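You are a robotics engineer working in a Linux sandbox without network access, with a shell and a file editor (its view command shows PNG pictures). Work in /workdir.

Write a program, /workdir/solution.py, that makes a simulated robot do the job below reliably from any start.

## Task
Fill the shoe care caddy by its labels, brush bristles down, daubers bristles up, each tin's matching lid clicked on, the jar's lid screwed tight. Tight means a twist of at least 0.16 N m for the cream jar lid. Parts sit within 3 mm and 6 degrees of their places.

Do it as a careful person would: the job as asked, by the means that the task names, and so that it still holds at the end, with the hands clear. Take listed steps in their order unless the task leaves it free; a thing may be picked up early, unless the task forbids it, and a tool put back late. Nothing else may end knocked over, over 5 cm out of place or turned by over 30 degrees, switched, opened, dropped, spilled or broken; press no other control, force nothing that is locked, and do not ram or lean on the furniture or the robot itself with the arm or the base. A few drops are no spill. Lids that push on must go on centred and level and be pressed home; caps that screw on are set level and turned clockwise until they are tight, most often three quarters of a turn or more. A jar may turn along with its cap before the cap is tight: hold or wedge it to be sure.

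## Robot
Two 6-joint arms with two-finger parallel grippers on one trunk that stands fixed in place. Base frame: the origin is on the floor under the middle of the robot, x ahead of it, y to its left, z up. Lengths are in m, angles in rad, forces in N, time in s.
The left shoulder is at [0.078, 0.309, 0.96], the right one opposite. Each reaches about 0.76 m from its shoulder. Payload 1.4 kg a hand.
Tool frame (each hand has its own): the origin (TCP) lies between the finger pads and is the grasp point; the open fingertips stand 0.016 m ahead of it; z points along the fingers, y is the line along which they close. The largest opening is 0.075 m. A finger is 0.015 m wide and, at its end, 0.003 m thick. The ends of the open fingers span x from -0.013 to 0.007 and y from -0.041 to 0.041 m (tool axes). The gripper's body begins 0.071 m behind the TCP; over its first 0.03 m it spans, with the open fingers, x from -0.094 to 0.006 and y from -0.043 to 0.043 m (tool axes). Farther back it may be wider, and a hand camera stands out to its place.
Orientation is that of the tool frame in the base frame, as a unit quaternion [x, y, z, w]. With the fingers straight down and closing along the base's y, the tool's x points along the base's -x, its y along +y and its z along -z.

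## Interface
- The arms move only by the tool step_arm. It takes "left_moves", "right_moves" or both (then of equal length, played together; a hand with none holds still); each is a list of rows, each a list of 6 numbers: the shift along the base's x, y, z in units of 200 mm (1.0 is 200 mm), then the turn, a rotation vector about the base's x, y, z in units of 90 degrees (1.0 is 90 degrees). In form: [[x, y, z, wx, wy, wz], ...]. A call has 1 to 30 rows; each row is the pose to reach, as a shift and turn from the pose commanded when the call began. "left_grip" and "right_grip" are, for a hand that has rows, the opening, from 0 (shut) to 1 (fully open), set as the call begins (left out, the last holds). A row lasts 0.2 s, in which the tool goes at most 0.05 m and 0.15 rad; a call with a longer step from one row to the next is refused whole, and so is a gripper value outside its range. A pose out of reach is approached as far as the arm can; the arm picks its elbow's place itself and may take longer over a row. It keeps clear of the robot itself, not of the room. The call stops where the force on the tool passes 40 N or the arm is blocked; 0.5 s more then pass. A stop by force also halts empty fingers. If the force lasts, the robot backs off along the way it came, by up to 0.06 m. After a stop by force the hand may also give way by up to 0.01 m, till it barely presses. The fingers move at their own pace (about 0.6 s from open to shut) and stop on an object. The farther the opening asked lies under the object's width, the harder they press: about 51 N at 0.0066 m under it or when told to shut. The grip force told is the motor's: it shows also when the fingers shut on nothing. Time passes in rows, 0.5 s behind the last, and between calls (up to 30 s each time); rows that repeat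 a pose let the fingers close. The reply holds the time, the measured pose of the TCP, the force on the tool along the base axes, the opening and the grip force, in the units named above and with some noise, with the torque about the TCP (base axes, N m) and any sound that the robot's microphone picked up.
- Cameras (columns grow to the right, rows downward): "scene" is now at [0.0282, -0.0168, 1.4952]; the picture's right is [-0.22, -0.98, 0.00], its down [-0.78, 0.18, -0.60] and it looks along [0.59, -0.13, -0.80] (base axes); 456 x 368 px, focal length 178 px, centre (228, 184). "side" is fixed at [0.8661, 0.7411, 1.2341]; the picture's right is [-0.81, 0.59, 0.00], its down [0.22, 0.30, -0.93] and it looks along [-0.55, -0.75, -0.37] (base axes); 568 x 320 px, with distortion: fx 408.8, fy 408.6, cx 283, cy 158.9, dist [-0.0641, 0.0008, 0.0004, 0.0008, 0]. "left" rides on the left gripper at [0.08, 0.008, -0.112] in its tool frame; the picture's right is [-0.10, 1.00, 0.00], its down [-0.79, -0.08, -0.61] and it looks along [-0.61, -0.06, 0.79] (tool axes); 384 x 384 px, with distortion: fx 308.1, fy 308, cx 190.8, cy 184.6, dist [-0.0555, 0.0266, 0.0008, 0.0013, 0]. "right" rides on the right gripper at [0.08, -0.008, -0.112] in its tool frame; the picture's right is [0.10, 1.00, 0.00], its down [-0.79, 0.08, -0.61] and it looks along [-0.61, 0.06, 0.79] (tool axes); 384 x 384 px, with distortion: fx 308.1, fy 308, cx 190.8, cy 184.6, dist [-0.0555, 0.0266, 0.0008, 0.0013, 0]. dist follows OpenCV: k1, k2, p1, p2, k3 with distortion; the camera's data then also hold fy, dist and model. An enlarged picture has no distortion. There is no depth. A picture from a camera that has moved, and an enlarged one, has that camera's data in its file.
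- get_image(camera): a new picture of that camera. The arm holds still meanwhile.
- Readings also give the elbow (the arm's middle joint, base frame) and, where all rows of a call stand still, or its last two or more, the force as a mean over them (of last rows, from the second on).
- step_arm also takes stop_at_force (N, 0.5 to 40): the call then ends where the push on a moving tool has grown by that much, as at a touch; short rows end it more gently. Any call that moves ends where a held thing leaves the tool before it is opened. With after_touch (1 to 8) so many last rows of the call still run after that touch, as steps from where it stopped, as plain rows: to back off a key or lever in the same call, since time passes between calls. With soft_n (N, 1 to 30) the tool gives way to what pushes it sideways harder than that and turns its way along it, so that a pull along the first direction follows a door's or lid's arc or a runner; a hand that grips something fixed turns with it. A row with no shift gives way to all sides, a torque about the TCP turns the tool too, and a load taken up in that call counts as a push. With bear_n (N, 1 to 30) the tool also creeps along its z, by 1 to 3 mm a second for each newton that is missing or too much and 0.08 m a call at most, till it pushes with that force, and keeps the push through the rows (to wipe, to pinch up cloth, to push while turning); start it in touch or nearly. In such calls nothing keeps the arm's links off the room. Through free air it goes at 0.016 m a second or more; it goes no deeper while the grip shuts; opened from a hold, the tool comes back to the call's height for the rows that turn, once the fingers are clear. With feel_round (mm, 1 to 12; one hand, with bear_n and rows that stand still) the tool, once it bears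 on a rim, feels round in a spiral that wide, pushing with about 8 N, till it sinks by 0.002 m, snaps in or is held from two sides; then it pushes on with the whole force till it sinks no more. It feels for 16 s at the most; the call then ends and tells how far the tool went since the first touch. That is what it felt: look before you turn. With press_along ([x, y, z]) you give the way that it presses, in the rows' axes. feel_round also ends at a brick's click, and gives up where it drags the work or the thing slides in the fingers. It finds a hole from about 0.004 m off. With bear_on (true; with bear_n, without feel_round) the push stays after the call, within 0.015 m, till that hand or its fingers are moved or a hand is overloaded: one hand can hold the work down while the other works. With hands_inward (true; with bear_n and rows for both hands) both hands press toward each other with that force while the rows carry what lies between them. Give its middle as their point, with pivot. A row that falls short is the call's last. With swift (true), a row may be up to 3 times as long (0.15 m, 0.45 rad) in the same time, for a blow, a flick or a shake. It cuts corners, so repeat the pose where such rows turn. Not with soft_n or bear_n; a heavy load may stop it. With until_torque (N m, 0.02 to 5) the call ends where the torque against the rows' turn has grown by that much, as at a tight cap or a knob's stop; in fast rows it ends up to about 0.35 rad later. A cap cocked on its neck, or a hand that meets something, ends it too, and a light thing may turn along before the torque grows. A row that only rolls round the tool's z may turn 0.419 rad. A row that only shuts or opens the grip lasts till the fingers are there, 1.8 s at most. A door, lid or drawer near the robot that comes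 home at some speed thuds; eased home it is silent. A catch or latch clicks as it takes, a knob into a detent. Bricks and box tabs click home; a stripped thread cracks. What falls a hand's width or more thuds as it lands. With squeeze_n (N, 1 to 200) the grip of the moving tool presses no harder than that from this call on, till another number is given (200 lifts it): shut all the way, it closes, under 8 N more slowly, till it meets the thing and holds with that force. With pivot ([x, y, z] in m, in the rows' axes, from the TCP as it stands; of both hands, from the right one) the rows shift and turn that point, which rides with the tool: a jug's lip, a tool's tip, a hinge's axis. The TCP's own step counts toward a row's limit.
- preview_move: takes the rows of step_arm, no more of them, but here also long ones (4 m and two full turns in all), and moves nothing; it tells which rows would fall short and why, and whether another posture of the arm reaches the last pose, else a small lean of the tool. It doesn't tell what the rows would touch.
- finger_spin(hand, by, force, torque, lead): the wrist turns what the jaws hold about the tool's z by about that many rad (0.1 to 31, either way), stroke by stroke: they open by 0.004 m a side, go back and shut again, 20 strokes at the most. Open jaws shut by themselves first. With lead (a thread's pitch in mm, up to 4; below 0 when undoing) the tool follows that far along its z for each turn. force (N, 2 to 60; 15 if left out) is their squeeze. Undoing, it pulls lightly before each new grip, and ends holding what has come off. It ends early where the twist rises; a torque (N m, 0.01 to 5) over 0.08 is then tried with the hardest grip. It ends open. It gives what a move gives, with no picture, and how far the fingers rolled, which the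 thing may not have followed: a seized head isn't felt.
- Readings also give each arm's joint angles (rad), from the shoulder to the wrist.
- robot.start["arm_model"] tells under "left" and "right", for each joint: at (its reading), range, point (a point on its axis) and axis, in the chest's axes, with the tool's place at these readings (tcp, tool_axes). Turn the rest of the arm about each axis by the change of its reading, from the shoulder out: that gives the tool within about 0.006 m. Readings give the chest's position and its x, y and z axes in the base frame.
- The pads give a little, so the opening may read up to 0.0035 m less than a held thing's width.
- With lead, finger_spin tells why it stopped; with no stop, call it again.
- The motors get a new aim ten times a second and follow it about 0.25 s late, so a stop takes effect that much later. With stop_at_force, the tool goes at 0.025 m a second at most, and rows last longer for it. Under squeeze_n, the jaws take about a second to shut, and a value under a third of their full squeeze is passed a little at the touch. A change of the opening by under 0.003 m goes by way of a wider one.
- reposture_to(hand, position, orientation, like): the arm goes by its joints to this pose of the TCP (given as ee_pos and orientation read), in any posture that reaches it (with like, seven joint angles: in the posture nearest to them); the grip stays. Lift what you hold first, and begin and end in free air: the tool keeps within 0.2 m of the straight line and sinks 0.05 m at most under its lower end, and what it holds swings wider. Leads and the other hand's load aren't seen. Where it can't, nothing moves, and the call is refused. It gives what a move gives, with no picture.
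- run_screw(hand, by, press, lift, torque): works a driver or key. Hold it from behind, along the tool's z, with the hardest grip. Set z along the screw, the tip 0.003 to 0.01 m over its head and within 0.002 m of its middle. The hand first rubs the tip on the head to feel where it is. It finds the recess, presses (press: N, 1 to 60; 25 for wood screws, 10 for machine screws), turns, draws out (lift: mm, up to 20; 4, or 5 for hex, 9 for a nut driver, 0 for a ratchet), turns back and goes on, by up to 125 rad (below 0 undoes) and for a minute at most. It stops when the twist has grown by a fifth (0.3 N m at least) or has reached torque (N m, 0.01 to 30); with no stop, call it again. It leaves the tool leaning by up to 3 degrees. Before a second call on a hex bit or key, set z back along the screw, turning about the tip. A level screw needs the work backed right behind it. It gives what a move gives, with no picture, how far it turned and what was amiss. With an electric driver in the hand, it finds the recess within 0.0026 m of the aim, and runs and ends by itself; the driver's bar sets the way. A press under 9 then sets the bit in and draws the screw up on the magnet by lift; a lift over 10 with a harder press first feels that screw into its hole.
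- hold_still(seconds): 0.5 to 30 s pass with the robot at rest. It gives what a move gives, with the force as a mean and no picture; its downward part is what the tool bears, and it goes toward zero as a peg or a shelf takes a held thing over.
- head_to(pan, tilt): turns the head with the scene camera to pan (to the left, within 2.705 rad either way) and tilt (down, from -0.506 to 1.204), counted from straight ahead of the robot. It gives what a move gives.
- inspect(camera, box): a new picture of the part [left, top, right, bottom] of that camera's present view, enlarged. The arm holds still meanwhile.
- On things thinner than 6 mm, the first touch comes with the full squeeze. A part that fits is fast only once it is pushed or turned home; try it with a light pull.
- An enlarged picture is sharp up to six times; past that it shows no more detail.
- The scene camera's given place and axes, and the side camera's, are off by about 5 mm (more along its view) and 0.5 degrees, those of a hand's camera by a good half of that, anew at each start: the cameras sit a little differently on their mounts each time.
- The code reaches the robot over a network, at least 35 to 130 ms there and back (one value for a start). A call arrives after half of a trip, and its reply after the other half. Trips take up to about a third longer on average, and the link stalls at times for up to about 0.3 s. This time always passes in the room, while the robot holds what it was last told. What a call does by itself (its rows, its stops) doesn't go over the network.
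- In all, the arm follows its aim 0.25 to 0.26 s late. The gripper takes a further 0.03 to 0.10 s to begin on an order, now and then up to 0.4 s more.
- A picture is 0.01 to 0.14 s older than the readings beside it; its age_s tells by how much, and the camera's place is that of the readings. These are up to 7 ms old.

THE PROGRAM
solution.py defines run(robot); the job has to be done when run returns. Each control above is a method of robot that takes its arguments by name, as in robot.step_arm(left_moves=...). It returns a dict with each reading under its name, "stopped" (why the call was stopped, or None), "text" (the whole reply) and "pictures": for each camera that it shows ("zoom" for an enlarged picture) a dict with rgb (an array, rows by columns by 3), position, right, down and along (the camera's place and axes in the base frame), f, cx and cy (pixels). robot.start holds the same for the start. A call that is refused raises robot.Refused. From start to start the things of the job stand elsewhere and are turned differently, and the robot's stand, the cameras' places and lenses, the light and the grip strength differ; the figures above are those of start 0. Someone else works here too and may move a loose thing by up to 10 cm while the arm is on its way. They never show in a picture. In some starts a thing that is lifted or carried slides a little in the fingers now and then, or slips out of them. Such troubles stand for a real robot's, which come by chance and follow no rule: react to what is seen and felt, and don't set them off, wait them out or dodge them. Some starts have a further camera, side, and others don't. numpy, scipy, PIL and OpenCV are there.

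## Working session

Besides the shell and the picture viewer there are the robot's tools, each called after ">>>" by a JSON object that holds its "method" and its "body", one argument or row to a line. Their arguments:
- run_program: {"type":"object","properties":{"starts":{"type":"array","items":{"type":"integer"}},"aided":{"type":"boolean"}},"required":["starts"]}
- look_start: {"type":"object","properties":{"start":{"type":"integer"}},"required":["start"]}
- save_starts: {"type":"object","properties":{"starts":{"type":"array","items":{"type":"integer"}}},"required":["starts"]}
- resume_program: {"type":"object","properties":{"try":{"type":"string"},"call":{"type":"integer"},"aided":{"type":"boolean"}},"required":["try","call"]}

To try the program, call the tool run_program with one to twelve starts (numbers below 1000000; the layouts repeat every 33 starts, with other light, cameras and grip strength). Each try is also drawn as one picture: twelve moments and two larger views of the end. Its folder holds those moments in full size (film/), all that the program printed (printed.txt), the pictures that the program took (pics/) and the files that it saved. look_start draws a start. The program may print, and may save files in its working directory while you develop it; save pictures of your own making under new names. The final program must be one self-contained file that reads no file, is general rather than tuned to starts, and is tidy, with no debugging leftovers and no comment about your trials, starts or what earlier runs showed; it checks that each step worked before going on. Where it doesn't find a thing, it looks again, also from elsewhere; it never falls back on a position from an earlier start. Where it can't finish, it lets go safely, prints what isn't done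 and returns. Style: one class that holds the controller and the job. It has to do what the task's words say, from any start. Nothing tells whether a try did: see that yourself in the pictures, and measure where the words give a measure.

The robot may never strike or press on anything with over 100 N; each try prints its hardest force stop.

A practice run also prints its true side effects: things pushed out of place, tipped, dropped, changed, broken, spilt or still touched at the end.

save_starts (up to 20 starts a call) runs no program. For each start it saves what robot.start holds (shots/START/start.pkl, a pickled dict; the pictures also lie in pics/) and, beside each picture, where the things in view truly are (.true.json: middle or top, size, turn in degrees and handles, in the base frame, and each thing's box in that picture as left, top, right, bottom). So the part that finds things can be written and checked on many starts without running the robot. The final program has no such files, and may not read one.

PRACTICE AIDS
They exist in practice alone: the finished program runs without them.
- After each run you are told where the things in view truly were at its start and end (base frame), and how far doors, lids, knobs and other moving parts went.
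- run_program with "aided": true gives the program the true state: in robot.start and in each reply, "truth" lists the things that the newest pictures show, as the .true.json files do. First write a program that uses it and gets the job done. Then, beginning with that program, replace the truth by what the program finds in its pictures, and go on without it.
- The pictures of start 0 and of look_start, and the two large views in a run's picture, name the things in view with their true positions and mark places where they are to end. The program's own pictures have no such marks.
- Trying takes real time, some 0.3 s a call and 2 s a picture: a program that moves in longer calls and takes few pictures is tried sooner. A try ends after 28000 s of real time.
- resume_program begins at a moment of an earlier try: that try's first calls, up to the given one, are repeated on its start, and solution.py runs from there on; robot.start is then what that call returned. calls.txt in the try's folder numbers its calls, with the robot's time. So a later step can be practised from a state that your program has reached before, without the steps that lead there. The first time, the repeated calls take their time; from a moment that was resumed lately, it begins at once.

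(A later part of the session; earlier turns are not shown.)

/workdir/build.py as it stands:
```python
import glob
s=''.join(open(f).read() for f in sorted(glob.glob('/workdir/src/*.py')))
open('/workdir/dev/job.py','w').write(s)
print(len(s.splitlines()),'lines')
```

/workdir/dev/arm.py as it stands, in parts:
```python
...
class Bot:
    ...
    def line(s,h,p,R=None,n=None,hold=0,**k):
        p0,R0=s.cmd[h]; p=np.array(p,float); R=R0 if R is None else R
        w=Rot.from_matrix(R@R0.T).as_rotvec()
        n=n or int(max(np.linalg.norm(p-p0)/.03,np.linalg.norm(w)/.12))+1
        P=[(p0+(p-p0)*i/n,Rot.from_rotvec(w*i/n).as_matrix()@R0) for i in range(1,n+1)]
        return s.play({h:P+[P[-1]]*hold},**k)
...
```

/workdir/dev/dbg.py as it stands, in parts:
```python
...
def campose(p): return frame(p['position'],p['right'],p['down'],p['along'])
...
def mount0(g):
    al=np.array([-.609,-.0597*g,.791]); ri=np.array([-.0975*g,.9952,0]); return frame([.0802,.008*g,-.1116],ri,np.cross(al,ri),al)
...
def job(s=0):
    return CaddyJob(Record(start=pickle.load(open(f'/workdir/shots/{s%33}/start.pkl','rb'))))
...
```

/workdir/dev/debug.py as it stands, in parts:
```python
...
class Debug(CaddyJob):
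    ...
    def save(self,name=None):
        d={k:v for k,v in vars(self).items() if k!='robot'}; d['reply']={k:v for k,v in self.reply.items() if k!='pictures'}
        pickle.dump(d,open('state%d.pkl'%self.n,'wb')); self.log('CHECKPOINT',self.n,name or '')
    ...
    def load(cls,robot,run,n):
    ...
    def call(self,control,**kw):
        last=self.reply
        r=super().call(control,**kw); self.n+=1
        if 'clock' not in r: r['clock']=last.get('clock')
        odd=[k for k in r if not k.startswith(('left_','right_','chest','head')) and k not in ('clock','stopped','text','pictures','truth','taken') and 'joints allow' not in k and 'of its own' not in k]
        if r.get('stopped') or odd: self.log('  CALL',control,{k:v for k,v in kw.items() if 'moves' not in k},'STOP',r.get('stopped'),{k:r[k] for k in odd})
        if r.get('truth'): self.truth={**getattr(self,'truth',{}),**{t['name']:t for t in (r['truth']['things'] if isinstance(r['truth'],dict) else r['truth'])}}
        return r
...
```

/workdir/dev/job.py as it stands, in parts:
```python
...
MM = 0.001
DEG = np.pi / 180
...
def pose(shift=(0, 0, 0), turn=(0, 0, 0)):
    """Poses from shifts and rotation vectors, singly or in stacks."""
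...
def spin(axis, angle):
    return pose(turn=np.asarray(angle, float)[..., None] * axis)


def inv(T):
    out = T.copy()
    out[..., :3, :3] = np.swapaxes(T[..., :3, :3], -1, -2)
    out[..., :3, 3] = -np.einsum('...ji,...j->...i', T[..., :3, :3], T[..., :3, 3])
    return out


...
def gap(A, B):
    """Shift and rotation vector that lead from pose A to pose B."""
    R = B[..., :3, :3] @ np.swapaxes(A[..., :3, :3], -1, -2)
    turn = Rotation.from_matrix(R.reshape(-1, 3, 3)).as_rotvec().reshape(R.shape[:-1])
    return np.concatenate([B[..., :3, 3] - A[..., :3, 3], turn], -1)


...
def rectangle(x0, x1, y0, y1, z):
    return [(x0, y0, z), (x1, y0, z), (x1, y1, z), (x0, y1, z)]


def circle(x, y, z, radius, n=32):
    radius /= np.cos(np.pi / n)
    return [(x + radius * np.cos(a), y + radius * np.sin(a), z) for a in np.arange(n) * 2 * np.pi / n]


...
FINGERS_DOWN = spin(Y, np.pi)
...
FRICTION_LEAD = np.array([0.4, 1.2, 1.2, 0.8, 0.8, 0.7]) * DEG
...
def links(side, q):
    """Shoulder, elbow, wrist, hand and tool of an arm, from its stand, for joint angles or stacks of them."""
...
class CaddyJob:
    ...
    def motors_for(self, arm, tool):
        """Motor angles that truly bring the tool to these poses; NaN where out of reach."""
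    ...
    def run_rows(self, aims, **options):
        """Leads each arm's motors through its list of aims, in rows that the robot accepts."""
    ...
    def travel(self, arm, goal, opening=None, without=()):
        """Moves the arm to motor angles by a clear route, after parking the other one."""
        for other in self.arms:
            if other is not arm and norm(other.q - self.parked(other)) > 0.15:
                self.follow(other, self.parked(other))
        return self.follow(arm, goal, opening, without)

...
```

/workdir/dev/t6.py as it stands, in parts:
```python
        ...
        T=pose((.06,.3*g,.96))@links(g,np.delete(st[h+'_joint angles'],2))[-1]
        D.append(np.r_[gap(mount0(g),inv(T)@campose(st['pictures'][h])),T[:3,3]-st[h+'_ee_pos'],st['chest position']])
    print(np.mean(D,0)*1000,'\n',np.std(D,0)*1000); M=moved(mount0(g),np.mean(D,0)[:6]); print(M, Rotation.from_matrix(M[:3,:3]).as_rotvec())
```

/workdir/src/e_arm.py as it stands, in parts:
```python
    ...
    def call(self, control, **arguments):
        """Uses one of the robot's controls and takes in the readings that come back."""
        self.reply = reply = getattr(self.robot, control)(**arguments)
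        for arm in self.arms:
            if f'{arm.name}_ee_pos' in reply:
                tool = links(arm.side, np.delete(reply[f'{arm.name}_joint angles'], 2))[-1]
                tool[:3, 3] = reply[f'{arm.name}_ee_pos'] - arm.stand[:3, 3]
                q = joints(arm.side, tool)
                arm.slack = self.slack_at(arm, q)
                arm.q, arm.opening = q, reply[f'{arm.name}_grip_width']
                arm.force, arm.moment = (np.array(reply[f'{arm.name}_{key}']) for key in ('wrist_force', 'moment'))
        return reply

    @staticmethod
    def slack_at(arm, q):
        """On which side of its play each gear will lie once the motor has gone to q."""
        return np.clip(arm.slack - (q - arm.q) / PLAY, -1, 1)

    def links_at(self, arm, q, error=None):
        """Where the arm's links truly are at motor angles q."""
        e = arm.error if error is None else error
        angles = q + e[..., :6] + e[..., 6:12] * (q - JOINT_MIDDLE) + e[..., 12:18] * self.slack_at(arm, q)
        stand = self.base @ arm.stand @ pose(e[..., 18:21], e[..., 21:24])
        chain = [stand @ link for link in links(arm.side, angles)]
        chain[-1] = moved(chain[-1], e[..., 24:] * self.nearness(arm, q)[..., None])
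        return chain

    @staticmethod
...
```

>>> {"method": "resume_program", "body": {
  "try": "013_start3",
  "call": 56
}}

```text
start 3: the program ran to its end; ended at 461 s after 252 calls; force stops 0; side effects: none; picture: runs/015_start3/film.png
truly, at the start (base frame, m): black wax tin middle [0.316, 0.099, 0.775], turned -11.0 degrees; brown wax tin middle [0.364, 0.274, 0.771], turned 45.0 degrees; red wax tin middle [0.426, 0.119, 0.775], turned 89.0 degrees; shoe cream jar middle [0.448, 0.233, 0.787], turned -59.0 degrees; horsehair brush middle [0.438, -0.499, 0.779], turned -72.0 degrees; suede block middle [0.255, -0.542, 0.778], turned 139.0 degrees; black dauber middle [0.395, 0.04, 0.811], turned -90.0 degrees; white dauber middle [0.282, 0.033, 0.811], turned 179.0 degrees; black wax lid middle [0.445, -0.385, 0.769], turned -90.0 degrees; brown wax lid middle [0.219, -0.32, 0.765], turned -163.0 degrees; red wax lid middle [0.345, -0.496, 0.769], turned 35.0 degrees; cream jar lid middle [0.241, 0.271, 0.764], turned -61.0 degrees; shoe care caddy middle [0.385, -0.15, 0.782], turned -90.0 degrees; shoe care work board middle [0.365, -0.15, 0.768], turned -90.0 degrees; loose side post middle [0.661, -0.105, 0.926], turned -112.0 degrees; lower side post middle [0.641, -0.2, 0.832], turned -88.0 degrees
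truly, at the end (base frame, m): black wax tin middle [0.349, -0.039, 0.785], turned -14.0 degrees; brown wax tin middle [0.364, 0.274, 0.771], turned 45.0 degrees; red wax tin middle [0.426, 0.119, 0.775], turned 89.0 degrees; shoe cream jar middle [0.448, 0.233, 0.787], turned -59.0 degrees; horsehair brush middle [0.438, -0.499, 0.779], turned -72.0 degrees; suede block middle [0.255, -0.542, 0.778], turned 139.0 degrees; black dauber middle [0.395, 0.04, 0.811], turned -90.0 degrees; white dauber middle [0.282, 0.033, 0.811], turned 179.0 degrees; black wax lid middle [0.445, -0.385, 0.769], turned -90.0 degrees; brown wax lid middle [0.219, -0.32, 0.765], turned -163.0 degrees; red wax lid middle [0.345, -0.496, 0.769], turned 35.0 degrees; cream jar lid middle [0.241, 0.271, 0.764], turned -61.0 degrees; shoe care caddy middle [0.385, -0.15, 0.782], turned -90.0 degrees; shoe care work board middle [0.365, -0.15, 0.768], turned -90.0 degrees; shoe cleaner spray bottle middle [0.596, -0.564, 0.872], turned -174.0 degrees; spray trigger middle [0.622, -0.562, 0.948], turned to -0.0 degrees (shut 0.0, open 20.0)
truly, parts that move: spray trigger turns from 0 (shut) to 20 (open) degrees: -0 at the start, -0 to -0 on the way, -0 at the end
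```

```bash
cd /workdir; python - <<'E'
import pickle, numpy as np, glob
try:
    import matplotlib; print('mpl')
except Exception as e: print(e)
L=pickle.load(open(glob.glob('runs/015*/fr.pkl')[0],'rb'))
import cv2
from PIL import Image
segs=[]; 
for e in L:
    if e is None: segs.append([])
    else: segs[-1].append(e)
W=260; M=np.full((W*6,W*6,3),255,np.uint8)
for i,S in enumerate(segs):
    for j in range(6):
        o=np.array([j*W+W/2,i*W+W/2])
        cv2.rectangle(M,(j*W,i*W),(j*W+W,i*W+W),(0,0,0),1); cv2.line(M,(j*W,int(o[1])),(j*W+W,int(o[1])),(200,200,200)); cv2.line(M,(int(o[0]),i*W),(int(o[0]),i*W+W),(200,200,200))
        for g in (-1,1): cv2.line(M,(j*W,int(o[1]+g*80)),(j*W+W,int(o[1]+g*80)),(225,225,225))
        if i%2==0:
            P=np.array([[np.degrees(e['aims'][-1][j]-S[0]['aims'][-1][j])*45,-np.degrees(e['aims'][-1][j]-e['q'][j])*80] for e in S])+o
            cv2.polylines(M,[P.astype(np.int32)],False,(0,0,200),1,cv2.LINE_AA)
        else:
            P=np.array([[np.degrees(e['q'][j]-e['q0'][j])*60,-np.degrees(e['aims'][-1][j]-e['q'][j])*80] for e in S])+o
        for p,e in zip(P,S): cv2.circle(M,tuple(p.astype(int).tolist()),2,(255,0,0) if len(e['aims'])<8 else (0,160,0),-1)
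Image.fromarray(M).save('v.png')
E
```

```text
No module named 'matplotlib'
```

View /workdir/v.png

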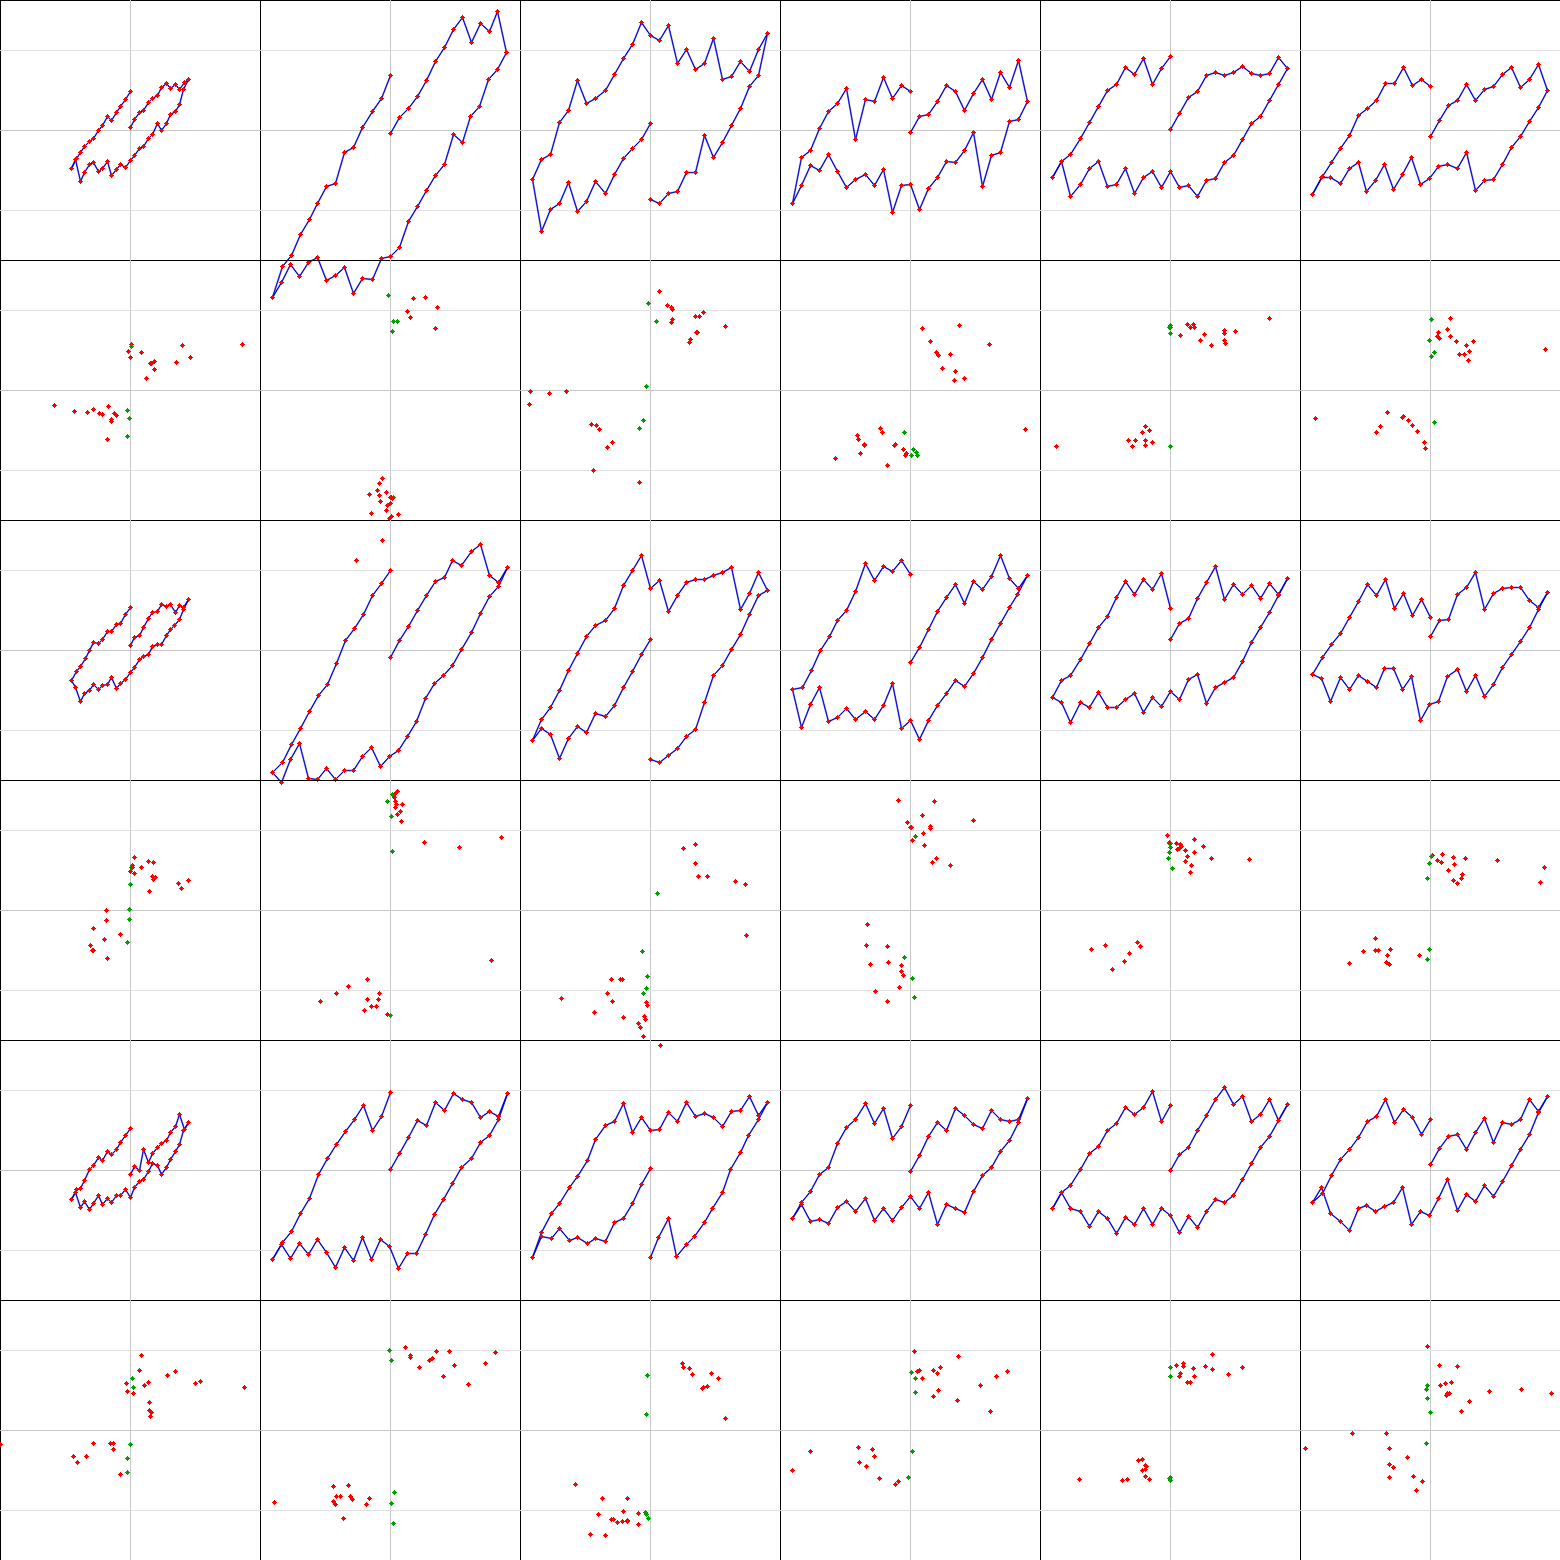

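```bash
cd /workdir; cat > solution.py <<'E'
import sys; sys.path.insert(0,'/workdir/dev')
from debug import *
def run(robot):
    J=Debug.load(robot,'013_start3',56)
    arm=J.arms[1]; rng=np.random.default_rng(1); L=[]; H=[]
    q=J.motors_for(arm,pose((.0,-.05,.13))@spin(Y,-10*DEG)@FINGERS_DOWN); J.travel(arm,q); base=arm.q.copy()
    for k in range(8):
        J.run_rows([(arm,[base]*1)]); r={k:v for k,v in J.reply.items() if k.startswith('right_')}
        pic=J.call('inspect',camera='right',box=[0,0,384,384])['pictures']['zoom'] if k<4 else None
        H.append((r,pic and {k:v for k,v in pic.items() if k!='rgb'},arm.q.copy()))
    for j in range(5):
      for n in (1,4,8):
        for k in range(6):
            goal=base[j]+rng.normal()*.3*DEG; q0=arm.q.copy()
            line=np.r_[[goal-1.2*DEG-FRICTION_LEAD[j]]*2,np.linspace(goal-1.2*DEG+FRICTION_LEAD[j],goal+FRICTION_LEAD[j],n+1)[1:],[goal+FRICTION_LEAD[j]]*2]
            aims=np.tile(base,(len(line),1)); aims[:,j]=line
            J.run_rows([(arm,aims)]); L.append((j,n,goal,q0,arm.q.copy(),J.reply['clock']))
    pickle.dump((H,L),open('fr.pkl','wb'))
E
```

```text
(no output)
```

>>> {"method": "resume_program", "body": {
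  "try": "013_start3",
  "call": 56
}}

```text
start 3: the program ran to its end; ended at 332 s after 103 calls; force stops 0; side effects: none; picture: runs/016_start3/film.png
truly, at the start (base frame, m): black wax tin middle [0.316, 0.099, 0.775], turned -11.0 degrees; brown wax tin middle [0.364, 0.274, 0.771], turned 45.0 degrees; red wax tin middle [0.426, 0.119, 0.775], turned 89.0 degrees; shoe cream jar middle [0.448, 0.233, 0.787], turned -59.0 degrees; horsehair brush middle [0.438, -0.499, 0.779], turned -72.0 degrees; suede block middle [0.255, -0.542, 0.778], turned 139.0 degrees; black dauber middle [0.395, 0.04, 0.811], turned -90.0 degrees; white dauber middle [0.282, 0.033, 0.811], turned 179.0 degrees; black wax lid middle [0.445, -0.385, 0.769], turned -90.0 degrees; brown wax lid middle [0.219, -0.32, 0.765], turned -163.0 degrees; red wax lid middle [0.345, -0.496, 0.769], turned 35.0 degrees; cream jar lid middle [0.241, 0.271, 0.764], turned -61.0 degrees; shoe care caddy middle [0.385, -0.15, 0.782], turned -90.0 degrees; shoe care work board middle [0.365, -0.15, 0.768], turned -90.0 degrees; loose side post middle [0.661, -0.105, 0.926], turned -112.0 degrees; lower side post middle [0.641, -0.2, 0.832], turned -88.0 degrees
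truly, at the end (base frame, m): black wax tin middle [0.349, -0.039, 0.785], turned -14.0 degrees; brown wax tin middle [0.364, 0.274, 0.771], turned 45.0 degrees; red wax tin middle [0.426, 0.119, 0.775], turned 89.0 degrees; shoe cream jar middle [0.448, 0.233, 0.787], turned -59.0 degrees; horsehair brush middle [0.438, -0.499, 0.779], turned -72.0 degrees; suede block middle [0.255, -0.542, 0.778], turned 139.0 degrees; black dauber middle [0.395, 0.04, 0.811], turned -90.0 degrees; white dauber middle [0.282, 0.033, 0.811], turned 179.0 degrees; black wax lid middle [0.445, -0.385, 0.769], turned -90.0 degrees; brown wax lid middle [0.219, -0.32, 0.765], turned -163.0 degrees; red wax lid middle [0.345, -0.496, 0.769], turned 35.0 degrees; cream jar lid middle [0.241, 0.271, 0.764], turned -61.0 degrees; shoe care caddy middle [0.385, -0.15, 0.782], turned -90.0 degrees; shoe care work board middle [0.365, -0.15, 0.768], turned -90.0 degrees; lower side post middle [0.641, -0.2, 0.832], turned -88.0 degrees; loose side post middle [0.661, -0.105, 0.926], turned -112.0 degrees
```

```bash
cd /workdir; python - <<'E'
import sys; sys.path.insert(0,'dev')
from dbg import *
H,L=pickle.load(open(glob.glob('runs/016*/fr.pkl')[0],'rb'))
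for r,p,q in H: print(r['right_ee_pos'],r['right_orientation'],r['right_joint angles'],(q-H[0][2])/DEG)
for r,p,q in H[:4]: print(p['position'],p['along'],p['right'])
for j in range(5):
    for n in (1,4,8):
        S=[e for e in L if e[0]==j and e[1]==n]
        print(j+1,n,np.array([(e[4][j]-e[2])/DEG for e in S]),'others',np.std([(e[4]-e[3])/DEG for e in S[1:]],0),'%.1fs'%(S[-1][5]-S[-2][5]))
E
```

```text
[0.3878, -0.1965, 0.8937] [-0.009, 0.994, 0.018, 0.104] [0.284, 0.286, 0.0, 1.827, 0.817, 1.593, 0.264] [0. 0. 0. 0. 0. 0.]
[0.3878, -0.1965, 0.8937] [-0.009, 0.994, 0.018, 0.104] [0.284, 0.286, 0.0, 1.827, 0.817, 1.593, 0.264] [0. 0. 0. 0. 0. 0.]
[0.3877, -0.1965, 0.8936] [-0.009, 0.994, 0.017, 0.103] [0.284, 0.286, 0.0, 1.829, 0.817, 1.593, 0.264] [ 0.    0.09 -0.09  0.12  0.    0.  ]
[0.3877, -0.1965, 0.8936] [-0.009, 0.994, 0.017, 0.103] [0.284, 0.286, 0.0, 1.829, 0.817, 1.593, 0.264] [ 0.    0.09 -0.09  0.12  0.    0.  ]
[0.3876, -0.1965, 0.8936] [-0.009, 0.994, 0.017, 0.103] [0.284, 0.286, 0.0, 1.829, 0.817, 1.593, 0.264] [ 0.01  0.07 -0.07  0.12  0.    0.01]
[0.3876, -0.1965, 0.8935] [-0.009, 0.994, 0.017, 0.103] [0.284, 0.286, 0.0, 1.829, 0.817, 1.593, 0.264] [ 0.01  0.07 -0.05  0.09  0.    0.01]
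[0.3876, -0.1965, 0.8935] [-0.009, 0.994, 0.017, 0.103] [0.284, 0.286, 0.0, 1.829, 0.817, 1.593, 0.264] [ 0.01  0.07 -0.05  0.09  0.    0.01]
[0.3875, -0.1965, 0.8935] [-0.009, 0.994, 0.017, 0.103] [0.284, 0.286, 0.0, 1.829, 0.817, 1.593, 0.264] [ 0.01  0.05 -0.03  0.09  0.    0.01]
[ 0.29 -0.21  0.99] [ 0.76  0.1  -0.64] [-0.12  0.99  0.01]
[ 0.29 -0.21  0.99] [ 0.76  0.1  -0.64] [-0.12  0.99  0.01]
[ 0.29 -0.21  0.99] [ 0.76  0.1  -0.64] [-0.12  0.99  0.01]
[ 0.29 -0.21  0.99] [ 0.76  0.1  -0.65] [-0.12  0.99  0.01]
1 1 [ 0.04 -0.22 -0.39 -0.23 -0.26 -0.44] others [0.37 0.03 0.03 0.02 0.02 0.04] 1.6s
1 4 [-0.19 -0.3  -0.36 -0.32 -0.28 -0.22] others [0.14 0.08 0.12 0.13 0.01 0.05] 2.2s
1 8 [-0.27 -0.2  -0.22 -0.2  -0.28 -0.23] others [0.22 0.06 0.1  0.13 0.01 0.05] 2.9s
2 1 [0.28 0.45 0.17 0.56 0.42 0.17] others [0.04 0.29 0.05 0.04 0.04 0.04] 1.5s
2 4 [0.04 0.34 0.08 0.35 0.17 0.06] others [0.03 0.23 0.07 0.08 0.02 0.03] 2.2s
2 8 [0.23 0.37 0.08 0.18 0.34 0.08] others [0.02 0.54 0.09 0.11 0.   0.02] 3.0s
3 1 [0.58 1.01 0.42 1.06 0.58 0.72] others [0.09 0.06 0.51 0.1  0.06 0.05] 1.6s
3 4 [0.64 0.57 0.56 0.2  0.77 0.74] others [0.05 0.05 0.35 0.16 0.01 0.03] 2.1s
3 8 [0.62 0.41 0.68 0.79 0.89 0.55] others [0.05 0.06 0.42 0.07 0.   0.02] 2.9s
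4 1 [ 0.26  0.42  0.01 -0.24  0.14  0.14] others [0.07 0.06 0.08 0.33 0.03 0.04] 1.6s
4 4 [-0.08  0.28  0.    0.04  0.14 -0.25] others [0.09 0.03 0.02 0.49 0.05 0.02] 2.2s
4 8 [ 0.09  0.11 -0.26 -0.35  0.32 -0.31] others [0.05 0.04 0.07 0.83 0.01 0.1 ] 3.0s
5 1 [-0.04 -0.11  0.04  0.09 -0.08  0.1 ] others [0.06 0.08 0.09 0.07 0.33 0.05] 1.6s
5 4 [-0.14  0.15 -0.01 -0.07 -0.09  0.19] others [0.09 0.06 0.06 0.07 0.35 0.06] 2.3s
5 8 [ 0.14  0.15 -0.26  0.13 -0.14 -0.03] others [0.08 0.05 0.03 0.04 0.45 0.05] 3.0s
```

```bash
cd /workdir; python - <<'E'
import sys; sys.path.insert(0,'dev')
from dbg import *
H,L=pickle.load(open(glob.glob('runs/016*/fr.pkl')[0],'rb'))
for r,p,q in H[:4]: print(list(map(float,p['position'])),list(map(float,p['along'])),list(map(float,p['right'])))
print(H[0][1].keys(),H[0][0])
for j in (3,4):
  for e in [e for e in L if e[0]==j]: print(j+1,e[1],'%.2f %.2f'%(e[2]/DEG,e[4][j]/DEG),end=' | ')
  print()
E
```

```text
[0.2863, -0.2099, 0.9858] [0.7582, 0.0971, -0.6447] [-0.1166, 0.9931, 0.0125]
[0.2862, -0.2099, 0.9857] [0.7582, 0.0971, -0.6448] [-0.1166, 0.9931, 0.0124]
[0.2862, -0.2099, 0.9857] [0.7581, 0.0971, -0.6449] [-0.1166, 0.9931, 0.0124]
[0.2862, -0.2099, 0.9857] [0.758, 0.0971, -0.645] [-0.1166, 0.9931, 0.0124]
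dict_keys(['position', 'right', 'down', 'along', 'f', 'cx', 'cy', 'age_s']) {'right_ee_pos': [0.3878, -0.1965, 0.8937], 'right_orientation': [-0.009, 0.994, 0.018, 0.104], 'right_wrist_force': [1.9, 0.9, 0.6], 'right_moment': [-0.02, 0.05, 0.06], 'right_grip_width': 0.0662, 'right_grip_force': 0.0, 'right_joint angles': [0.284, 0.286, 0.0, 1.827, 0.817, 1.593, 0.264], 'right_elbow': [0.1503, -0.2739, 1.2135]}
4 1 46.95 47.21 | 4 1 46.37 46.79 | 4 1 46.96 46.97 | 4 1 46.68 46.44 | 4 1 46.31 46.45 | 4 1 46.59 46.73 | 4 4 46.70 46.62 | 4 4 46.77 47.05 | 4 4 46.39 46.39 | 4 4 46.36 46.39 | 4 4 46.75 46.89 | 4 4 46.55 46.29 | 4 8 46.76 46.85 | 4 8 46.92 47.02 | 4 8 46.19 45.94 | 4 8 46.76 46.42 | 4 8 47.05 47.37 | 4 8 46.60 46.29 | 
5 1 91.03 90.98 | 5 1 91.50 91.39 | 5 1 91.35 91.39 | 5 1 91.54 91.63 | 5 1 91.17 91.09 | 5 1 90.83 90.93 | 5 4 91.24 91.10 | 5 4 91.14 91.28 | 5 4 91.50 91.49 | 5 4 91.33 91.26 | 5 4 90.78 90.69 | 5 4 90.91 91.11 | 5 8 91.54 91.68 | 5 8 91.47 91.62 | 5 8 91.08 90.82 | 5 8 91.27 91.40 | 5 8 91.40 91.26 | 5 8 91.41 91.38 | 
```

```bash
cd /workdir; python - <<'E'
s=open('src/e_arm.py').read()
old=s[s.index("                tool = links(arm.side, np.delete(reply"):s.index("                arm.slack = self.slack_at(arm, q)")]
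s=s.replace(old,"                q = self.read_motors(arm, reply)\n")
s=s.replace('''    @staticmethod
    def slack_at(arm, q):''','''    @staticmethod
    def read_motors(arm, reply):
        """Motor angles, refined beyond their rounding by the finer readings of the elbow and the tool."""
        q = np.delete(reply[f'{arm.name}_joint angles'], 2)
        _, elbow, _, _, tool = links(arm.side, q + np.vstack([np.zeros(6), 1e-5 * np.eye(6)]))
        read = pose(reply[f'{arm.name}_ee_pos'], Rotation.from_quat(reply[f'{arm.name}_orientation']).as_rotvec())
        stand = arm.stand[:3, 3]
        miss = np.hstack([gap(arm.stand @ tool, read), reply[f'{arm.name}_elbow'] - stand - elbow[:, :3, 3]])
        miss /= np.repeat([0.15 * MM, 0.12 * DEG, 0.2 * MM], 3)
        J = (miss[0] - miss[1:]) / 1e-5
        return q + np.linalg.solve(J @ J.T + np.eye(6) / (0.11 * DEG) ** 2, J @ miss[0])

    @staticmethod
    def slack_at(arm, q):''')
open('src/e_arm.py','w').write(s)
E
python build.py; python - <<'E'
import sys; sys.path.insert(0,'/workdir/dev')
from dbg import *
H,L=pickle.load(open(glob.glob('runs/016*/fr.pkl')[0],'rb')); J=job(3); arm=J.arms[1]
q0=J.read_motors(arm,H[0][0])
for r,p,q in H: print((J.read_motors(arm,r)-q0)/DEG)
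# residuals of elbow / tool over all starts and the given camera mount
R=[];Mo={1:[],-1:[]}
for s in range(33):
    J=job(s); st=J.robot.start
    for a in J.arms:
        q=J.read_motors(a,st); _,el,_,_,tool=links(a.side,q); q1=np.delete(st[a.name+'_joint angles'],2); _,el1,_,_,t1=links(a.side,q1)
        R.append(np.r_[(st[a.name+'_elbow']-a.stand[:3,3]-el1[:3,3])*[1,a.side,1]/MM,(st[a.name+'_ee_pos']-a.stand[:3,3]-t1[:3,3])*[1,a.side,1]/MM,(q-q1)/DEG])
        Mo[a.side].append(gap(mount0(a.side),inv(a.stand@tool)@campose(st['pictures'][a.name]))/np.repeat([MM,DEG],3))
print(np.mean(R,0),np.std(R,0),sep='\n')
for k in Mo: print(np.mean(Mo[k],0),np.std(Mo[k],0))
print([job(s).robot.start['chest position'] for s in range(5)],job(1).robot.start['chest axes'])
E
```

```text
1279 lines
[0. 0. 0. 0. 0. 0.]
[0. 0. 0. 0. 0. 0.]
[ 0.01  0.    0.03 -0.    0.03  0.01]
[ 0.01  0.    0.03 -0.    0.03  0.01]
[ 0.02 -0.    0.03  0.01  0.02  0.01]
[ 0.02  0.    0.05 -0.01  0.03  0.01]
[ 0.02  0.    0.05 -0.01  0.03  0.01]
[ 0.02 -0.    0.05  0.01  0.02  0.01]
[ 0.15  0.14 -0.03  0.02 -0.01  0.01 -0.01  0.    0.   -0.   -0.01 -0.  ]
[1.71 1.32 1.4  0.24 0.22 0.23 0.09 0.23 0.2  0.19 0.11 0.03]
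[-0.15 -0.16 -0.09  0.    0.   -0.  ] [0.72 0.35 0.44 0.14 0.2  0.09]
[-0.05  0.37  0.26  0.03 -0.05 -0.01] [0.93 0.83 0.21 0.09 0.22 0.09]
[[0.0002, 0.0001, 0.9599], [-0.0001, 0.0, 0.9602], [0.0, -0.0001, 0.96], [-0.0, 0.0001, 0.9599], [-0.0001, -0.0, 0.9601]] [[1.0, 0.0, 0.0], [0.0, 1.0, 0.0], [0.0, 0.0, 1.0]]
```

```bash
cd /workdir; python - <<'E'
s=open('src/e_arm.py').read()
old=s[s.index('        """Motor angles, refined beyond'):s.index("    @staticmethod\n    def slack_at")]
s=s.replace(old,'''        """Motor angles, refined beyond their rounding by the finer reading of the tool's pose."""
        q = np.delete(reply[f'{arm.name}_joint angles'], 2)
        tools = arm.stand @ links(arm.side, q + np.vstack([np.zeros(6), 1e-5 * np.eye(6)]))[-1]
        read = pose(reply[f'{arm.name}_ee_pos'], Rotation.from_quat(reply[f'{arm.name}_orientation']).as_rotvec())
        miss = gap(tools, read) / np.repeat([0.1 * MM, 0.11 * DEG], 3)
        J = (miss[0] - miss[1:]) / 1e-5
        return q + np.linalg.solve(J @ J.T + np.eye(6) / (0.1 * DEG) ** 2, J @ miss[0])

''')
open('src/e_arm.py','w').write(s)
E
python build.py; python - <<'E'
import sys; sys.path.insert(0,'/workdir/dev')
from dbg import *
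Mo={1:[],-1:[]}
for s in range(33):
    J=job(s); st=J.robot.start
    for a in J.arms:
        q=J.read_motors(a,st); tool=links(a.side,q)[-1]
        Mo[a.side].append(gap(mount0(a.side),inv(a.stand@tool)@campose(st['pictures'][a.name]))/np.repeat([MM,DEG],3))
for k in Mo: print(np.mean(Mo[k],0),np.std(Mo[k],0))
E
cat > solution.py <<'E'
import sys; sys.path.insert(0,'/workdir/dev')
from debug import *
def run(robot):
    J=Debug.load(robot,'013_start3',56)
    arm=J.arms[1]; rng=np.random.default_rng(1); L=[]
    q=J.motors_for(arm,pose((.0,-.05,.13))@spin(Y,-10*DEG)@FINGERS_DOWN); J.travel(arm,q); base=arm.q.copy()
    for js in ((0,3),(2,4),(1,5)):
      for shape in ([1,1,1],[1,0,0],[.5,.75,1,1,1]):
        for k in range(24):
            q0=arm.q.copy(); amp=np.zeros(6)
            for j in js: amp[j]=np.sign(base[j]-q0[j]+rng.normal()*.3*DEG)*(FRICTION_LEAD[j]+rng.uniform(-.25,.6 if len(shape)>3 or shape[1] else 1.2)*DEG)
            J.run_rows([(arm,[q0]+[q0+amp*s for s in shape])]); L.append((js,shape,amp,q0,arm.q.copy()))
    pickle.dump(L,open('fr.pkl','wb'))
E
```

```text
1277 lines
[-0.16 -0.17 -0.1  -0.    0.01 -0.01] [0.36 0.24 0.43 0.05 0.04 0.05]
[-0.13  0.29  0.22 -0.01 -0.02  0.  ] [0.8  0.8  0.16 0.06 0.05 0.06]
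```

>>> {"method": "resume_program", "body": {
  "try": "013_start3",
  "call": 56
}}

```text
start 3: the program ran to its end; ended at 452 s after 217 calls; force stops 0; side effects: none; picture: runs/017_start3/film.png
truly, at the start (base frame, m): black wax tin middle [0.316, 0.099, 0.775], turned -11.0 degrees; brown wax tin middle [0.364, 0.274, 0.771], turned 45.0 degrees; red wax tin middle [0.426, 0.119, 0.775], turned 89.0 degrees; shoe cream jar middle [0.448, 0.233, 0.787], turned -59.0 degrees; horsehair brush middle [0.438, -0.499, 0.779], turned -72.0 degrees; suede block middle [0.255, -0.542, 0.778], turned 139.0 degrees; black dauber middle [0.395, 0.04, 0.811], turned -90.0 degrees; white dauber middle [0.282, 0.033, 0.811], turned 179.0 degrees; black wax lid middle [0.445, -0.385, 0.769], turned -90.0 degrees; brown wax lid middle [0.219, -0.32, 0.765], turned -163.0 degrees; red wax lid middle [0.345, -0.496, 0.769], turned 35.0 degrees; cream jar lid middle [0.241, 0.271, 0.764], turned -61.0 degrees; shoe care caddy middle [0.385, -0.15, 0.782], turned -90.0 degrees; shoe care work board middle [0.365, -0.15, 0.768], turned -90.0 degrees; loose side post middle [0.661, -0.105, 0.926], turned -112.0 degrees; lower side post middle [0.641, -0.2, 0.832], turned -88.0 degrees
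truly, at the end (base frame, m): black wax tin middle [0.349, -0.039, 0.785], turned -14.0 degrees; brown wax tin middle [0.364, 0.274, 0.771], turned 45.0 degrees; red wax tin middle [0.426, 0.119, 0.775], turned 89.0 degrees; shoe cream jar middle [0.448, 0.233, 0.787], turned -59.0 degrees; horsehair brush middle [0.438, -0.499, 0.779], turned -72.0 degrees; suede block middle [0.255, -0.542, 0.778], turned 139.0 degrees; black dauber middle [0.395, 0.04, 0.811], turned -90.0 degrees; white dauber middle [0.282, 0.033, 0.811], turned 179.0 degrees; black wax lid middle [0.445, -0.385, 0.769], turned -90.0 degrees; brown wax lid middle [0.219, -0.32, 0.765], turned -163.0 degrees; red wax lid middle [0.345, -0.496, 0.769], turned 35.0 degrees; cream jar lid middle [0.241, 0.271, 0.764], turned -61.0 degrees; shoe care caddy middle [0.385, -0.15, 0.782], turned -90.0 degrees; shoe care work board middle [0.365, -0.15, 0.768], turned -90.0 degrees; lower side post middle [0.641, -0.2, 0.832], turned -88.0 degrees; loose side post middle [0.661, -0.105, 0.926], turned -112.0 degrees
```

```bash
cd /workdir; python - <<'E'
import pickle, numpy as np, glob, cv2
from PIL import Image
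L=pickle.load(open(glob.glob('runs/017*/fr.pkl')[0],'rb'))
W=260;H=300; M=np.full((H*3,W*6,3),255,np.uint8); shapes=[[1,1,1],[1,0,0],[.5,.75,1,1,1]]
for i in range(3):
  for j in range(6):
    cv2.rectangle(M,(j*W,i*H),(j*W+W,i*H+H),(0,0,0),1)
    for g in np.arange(0,2.6,.5): cv2.line(M,(j*W+int(g*100),i*H),(j*W+int(g*100),i*H+H),(220,220,220)); cv2.line(M,(j*W,i*H+H-20-int(g*200)),(j*W+W,i*H+H-20-int(g*200)),(220,220,220)) if g<1.5 else 0
    for js,sh,amp,q0,q in L:
        if sh==shapes[i] and j in js:
            s=np.sign(amp[j]); cv2.circle(M,(j*W+int(np.degrees(abs(amp[j]))*100),i*H+H-20-int(np.degrees(q[j]-q0[j])*s*200)),3,(255,0,0) if s>0 else (0,0,255),-1)
Image.fromarray(M).save('v.png')
E
```

```text
(no output)
```

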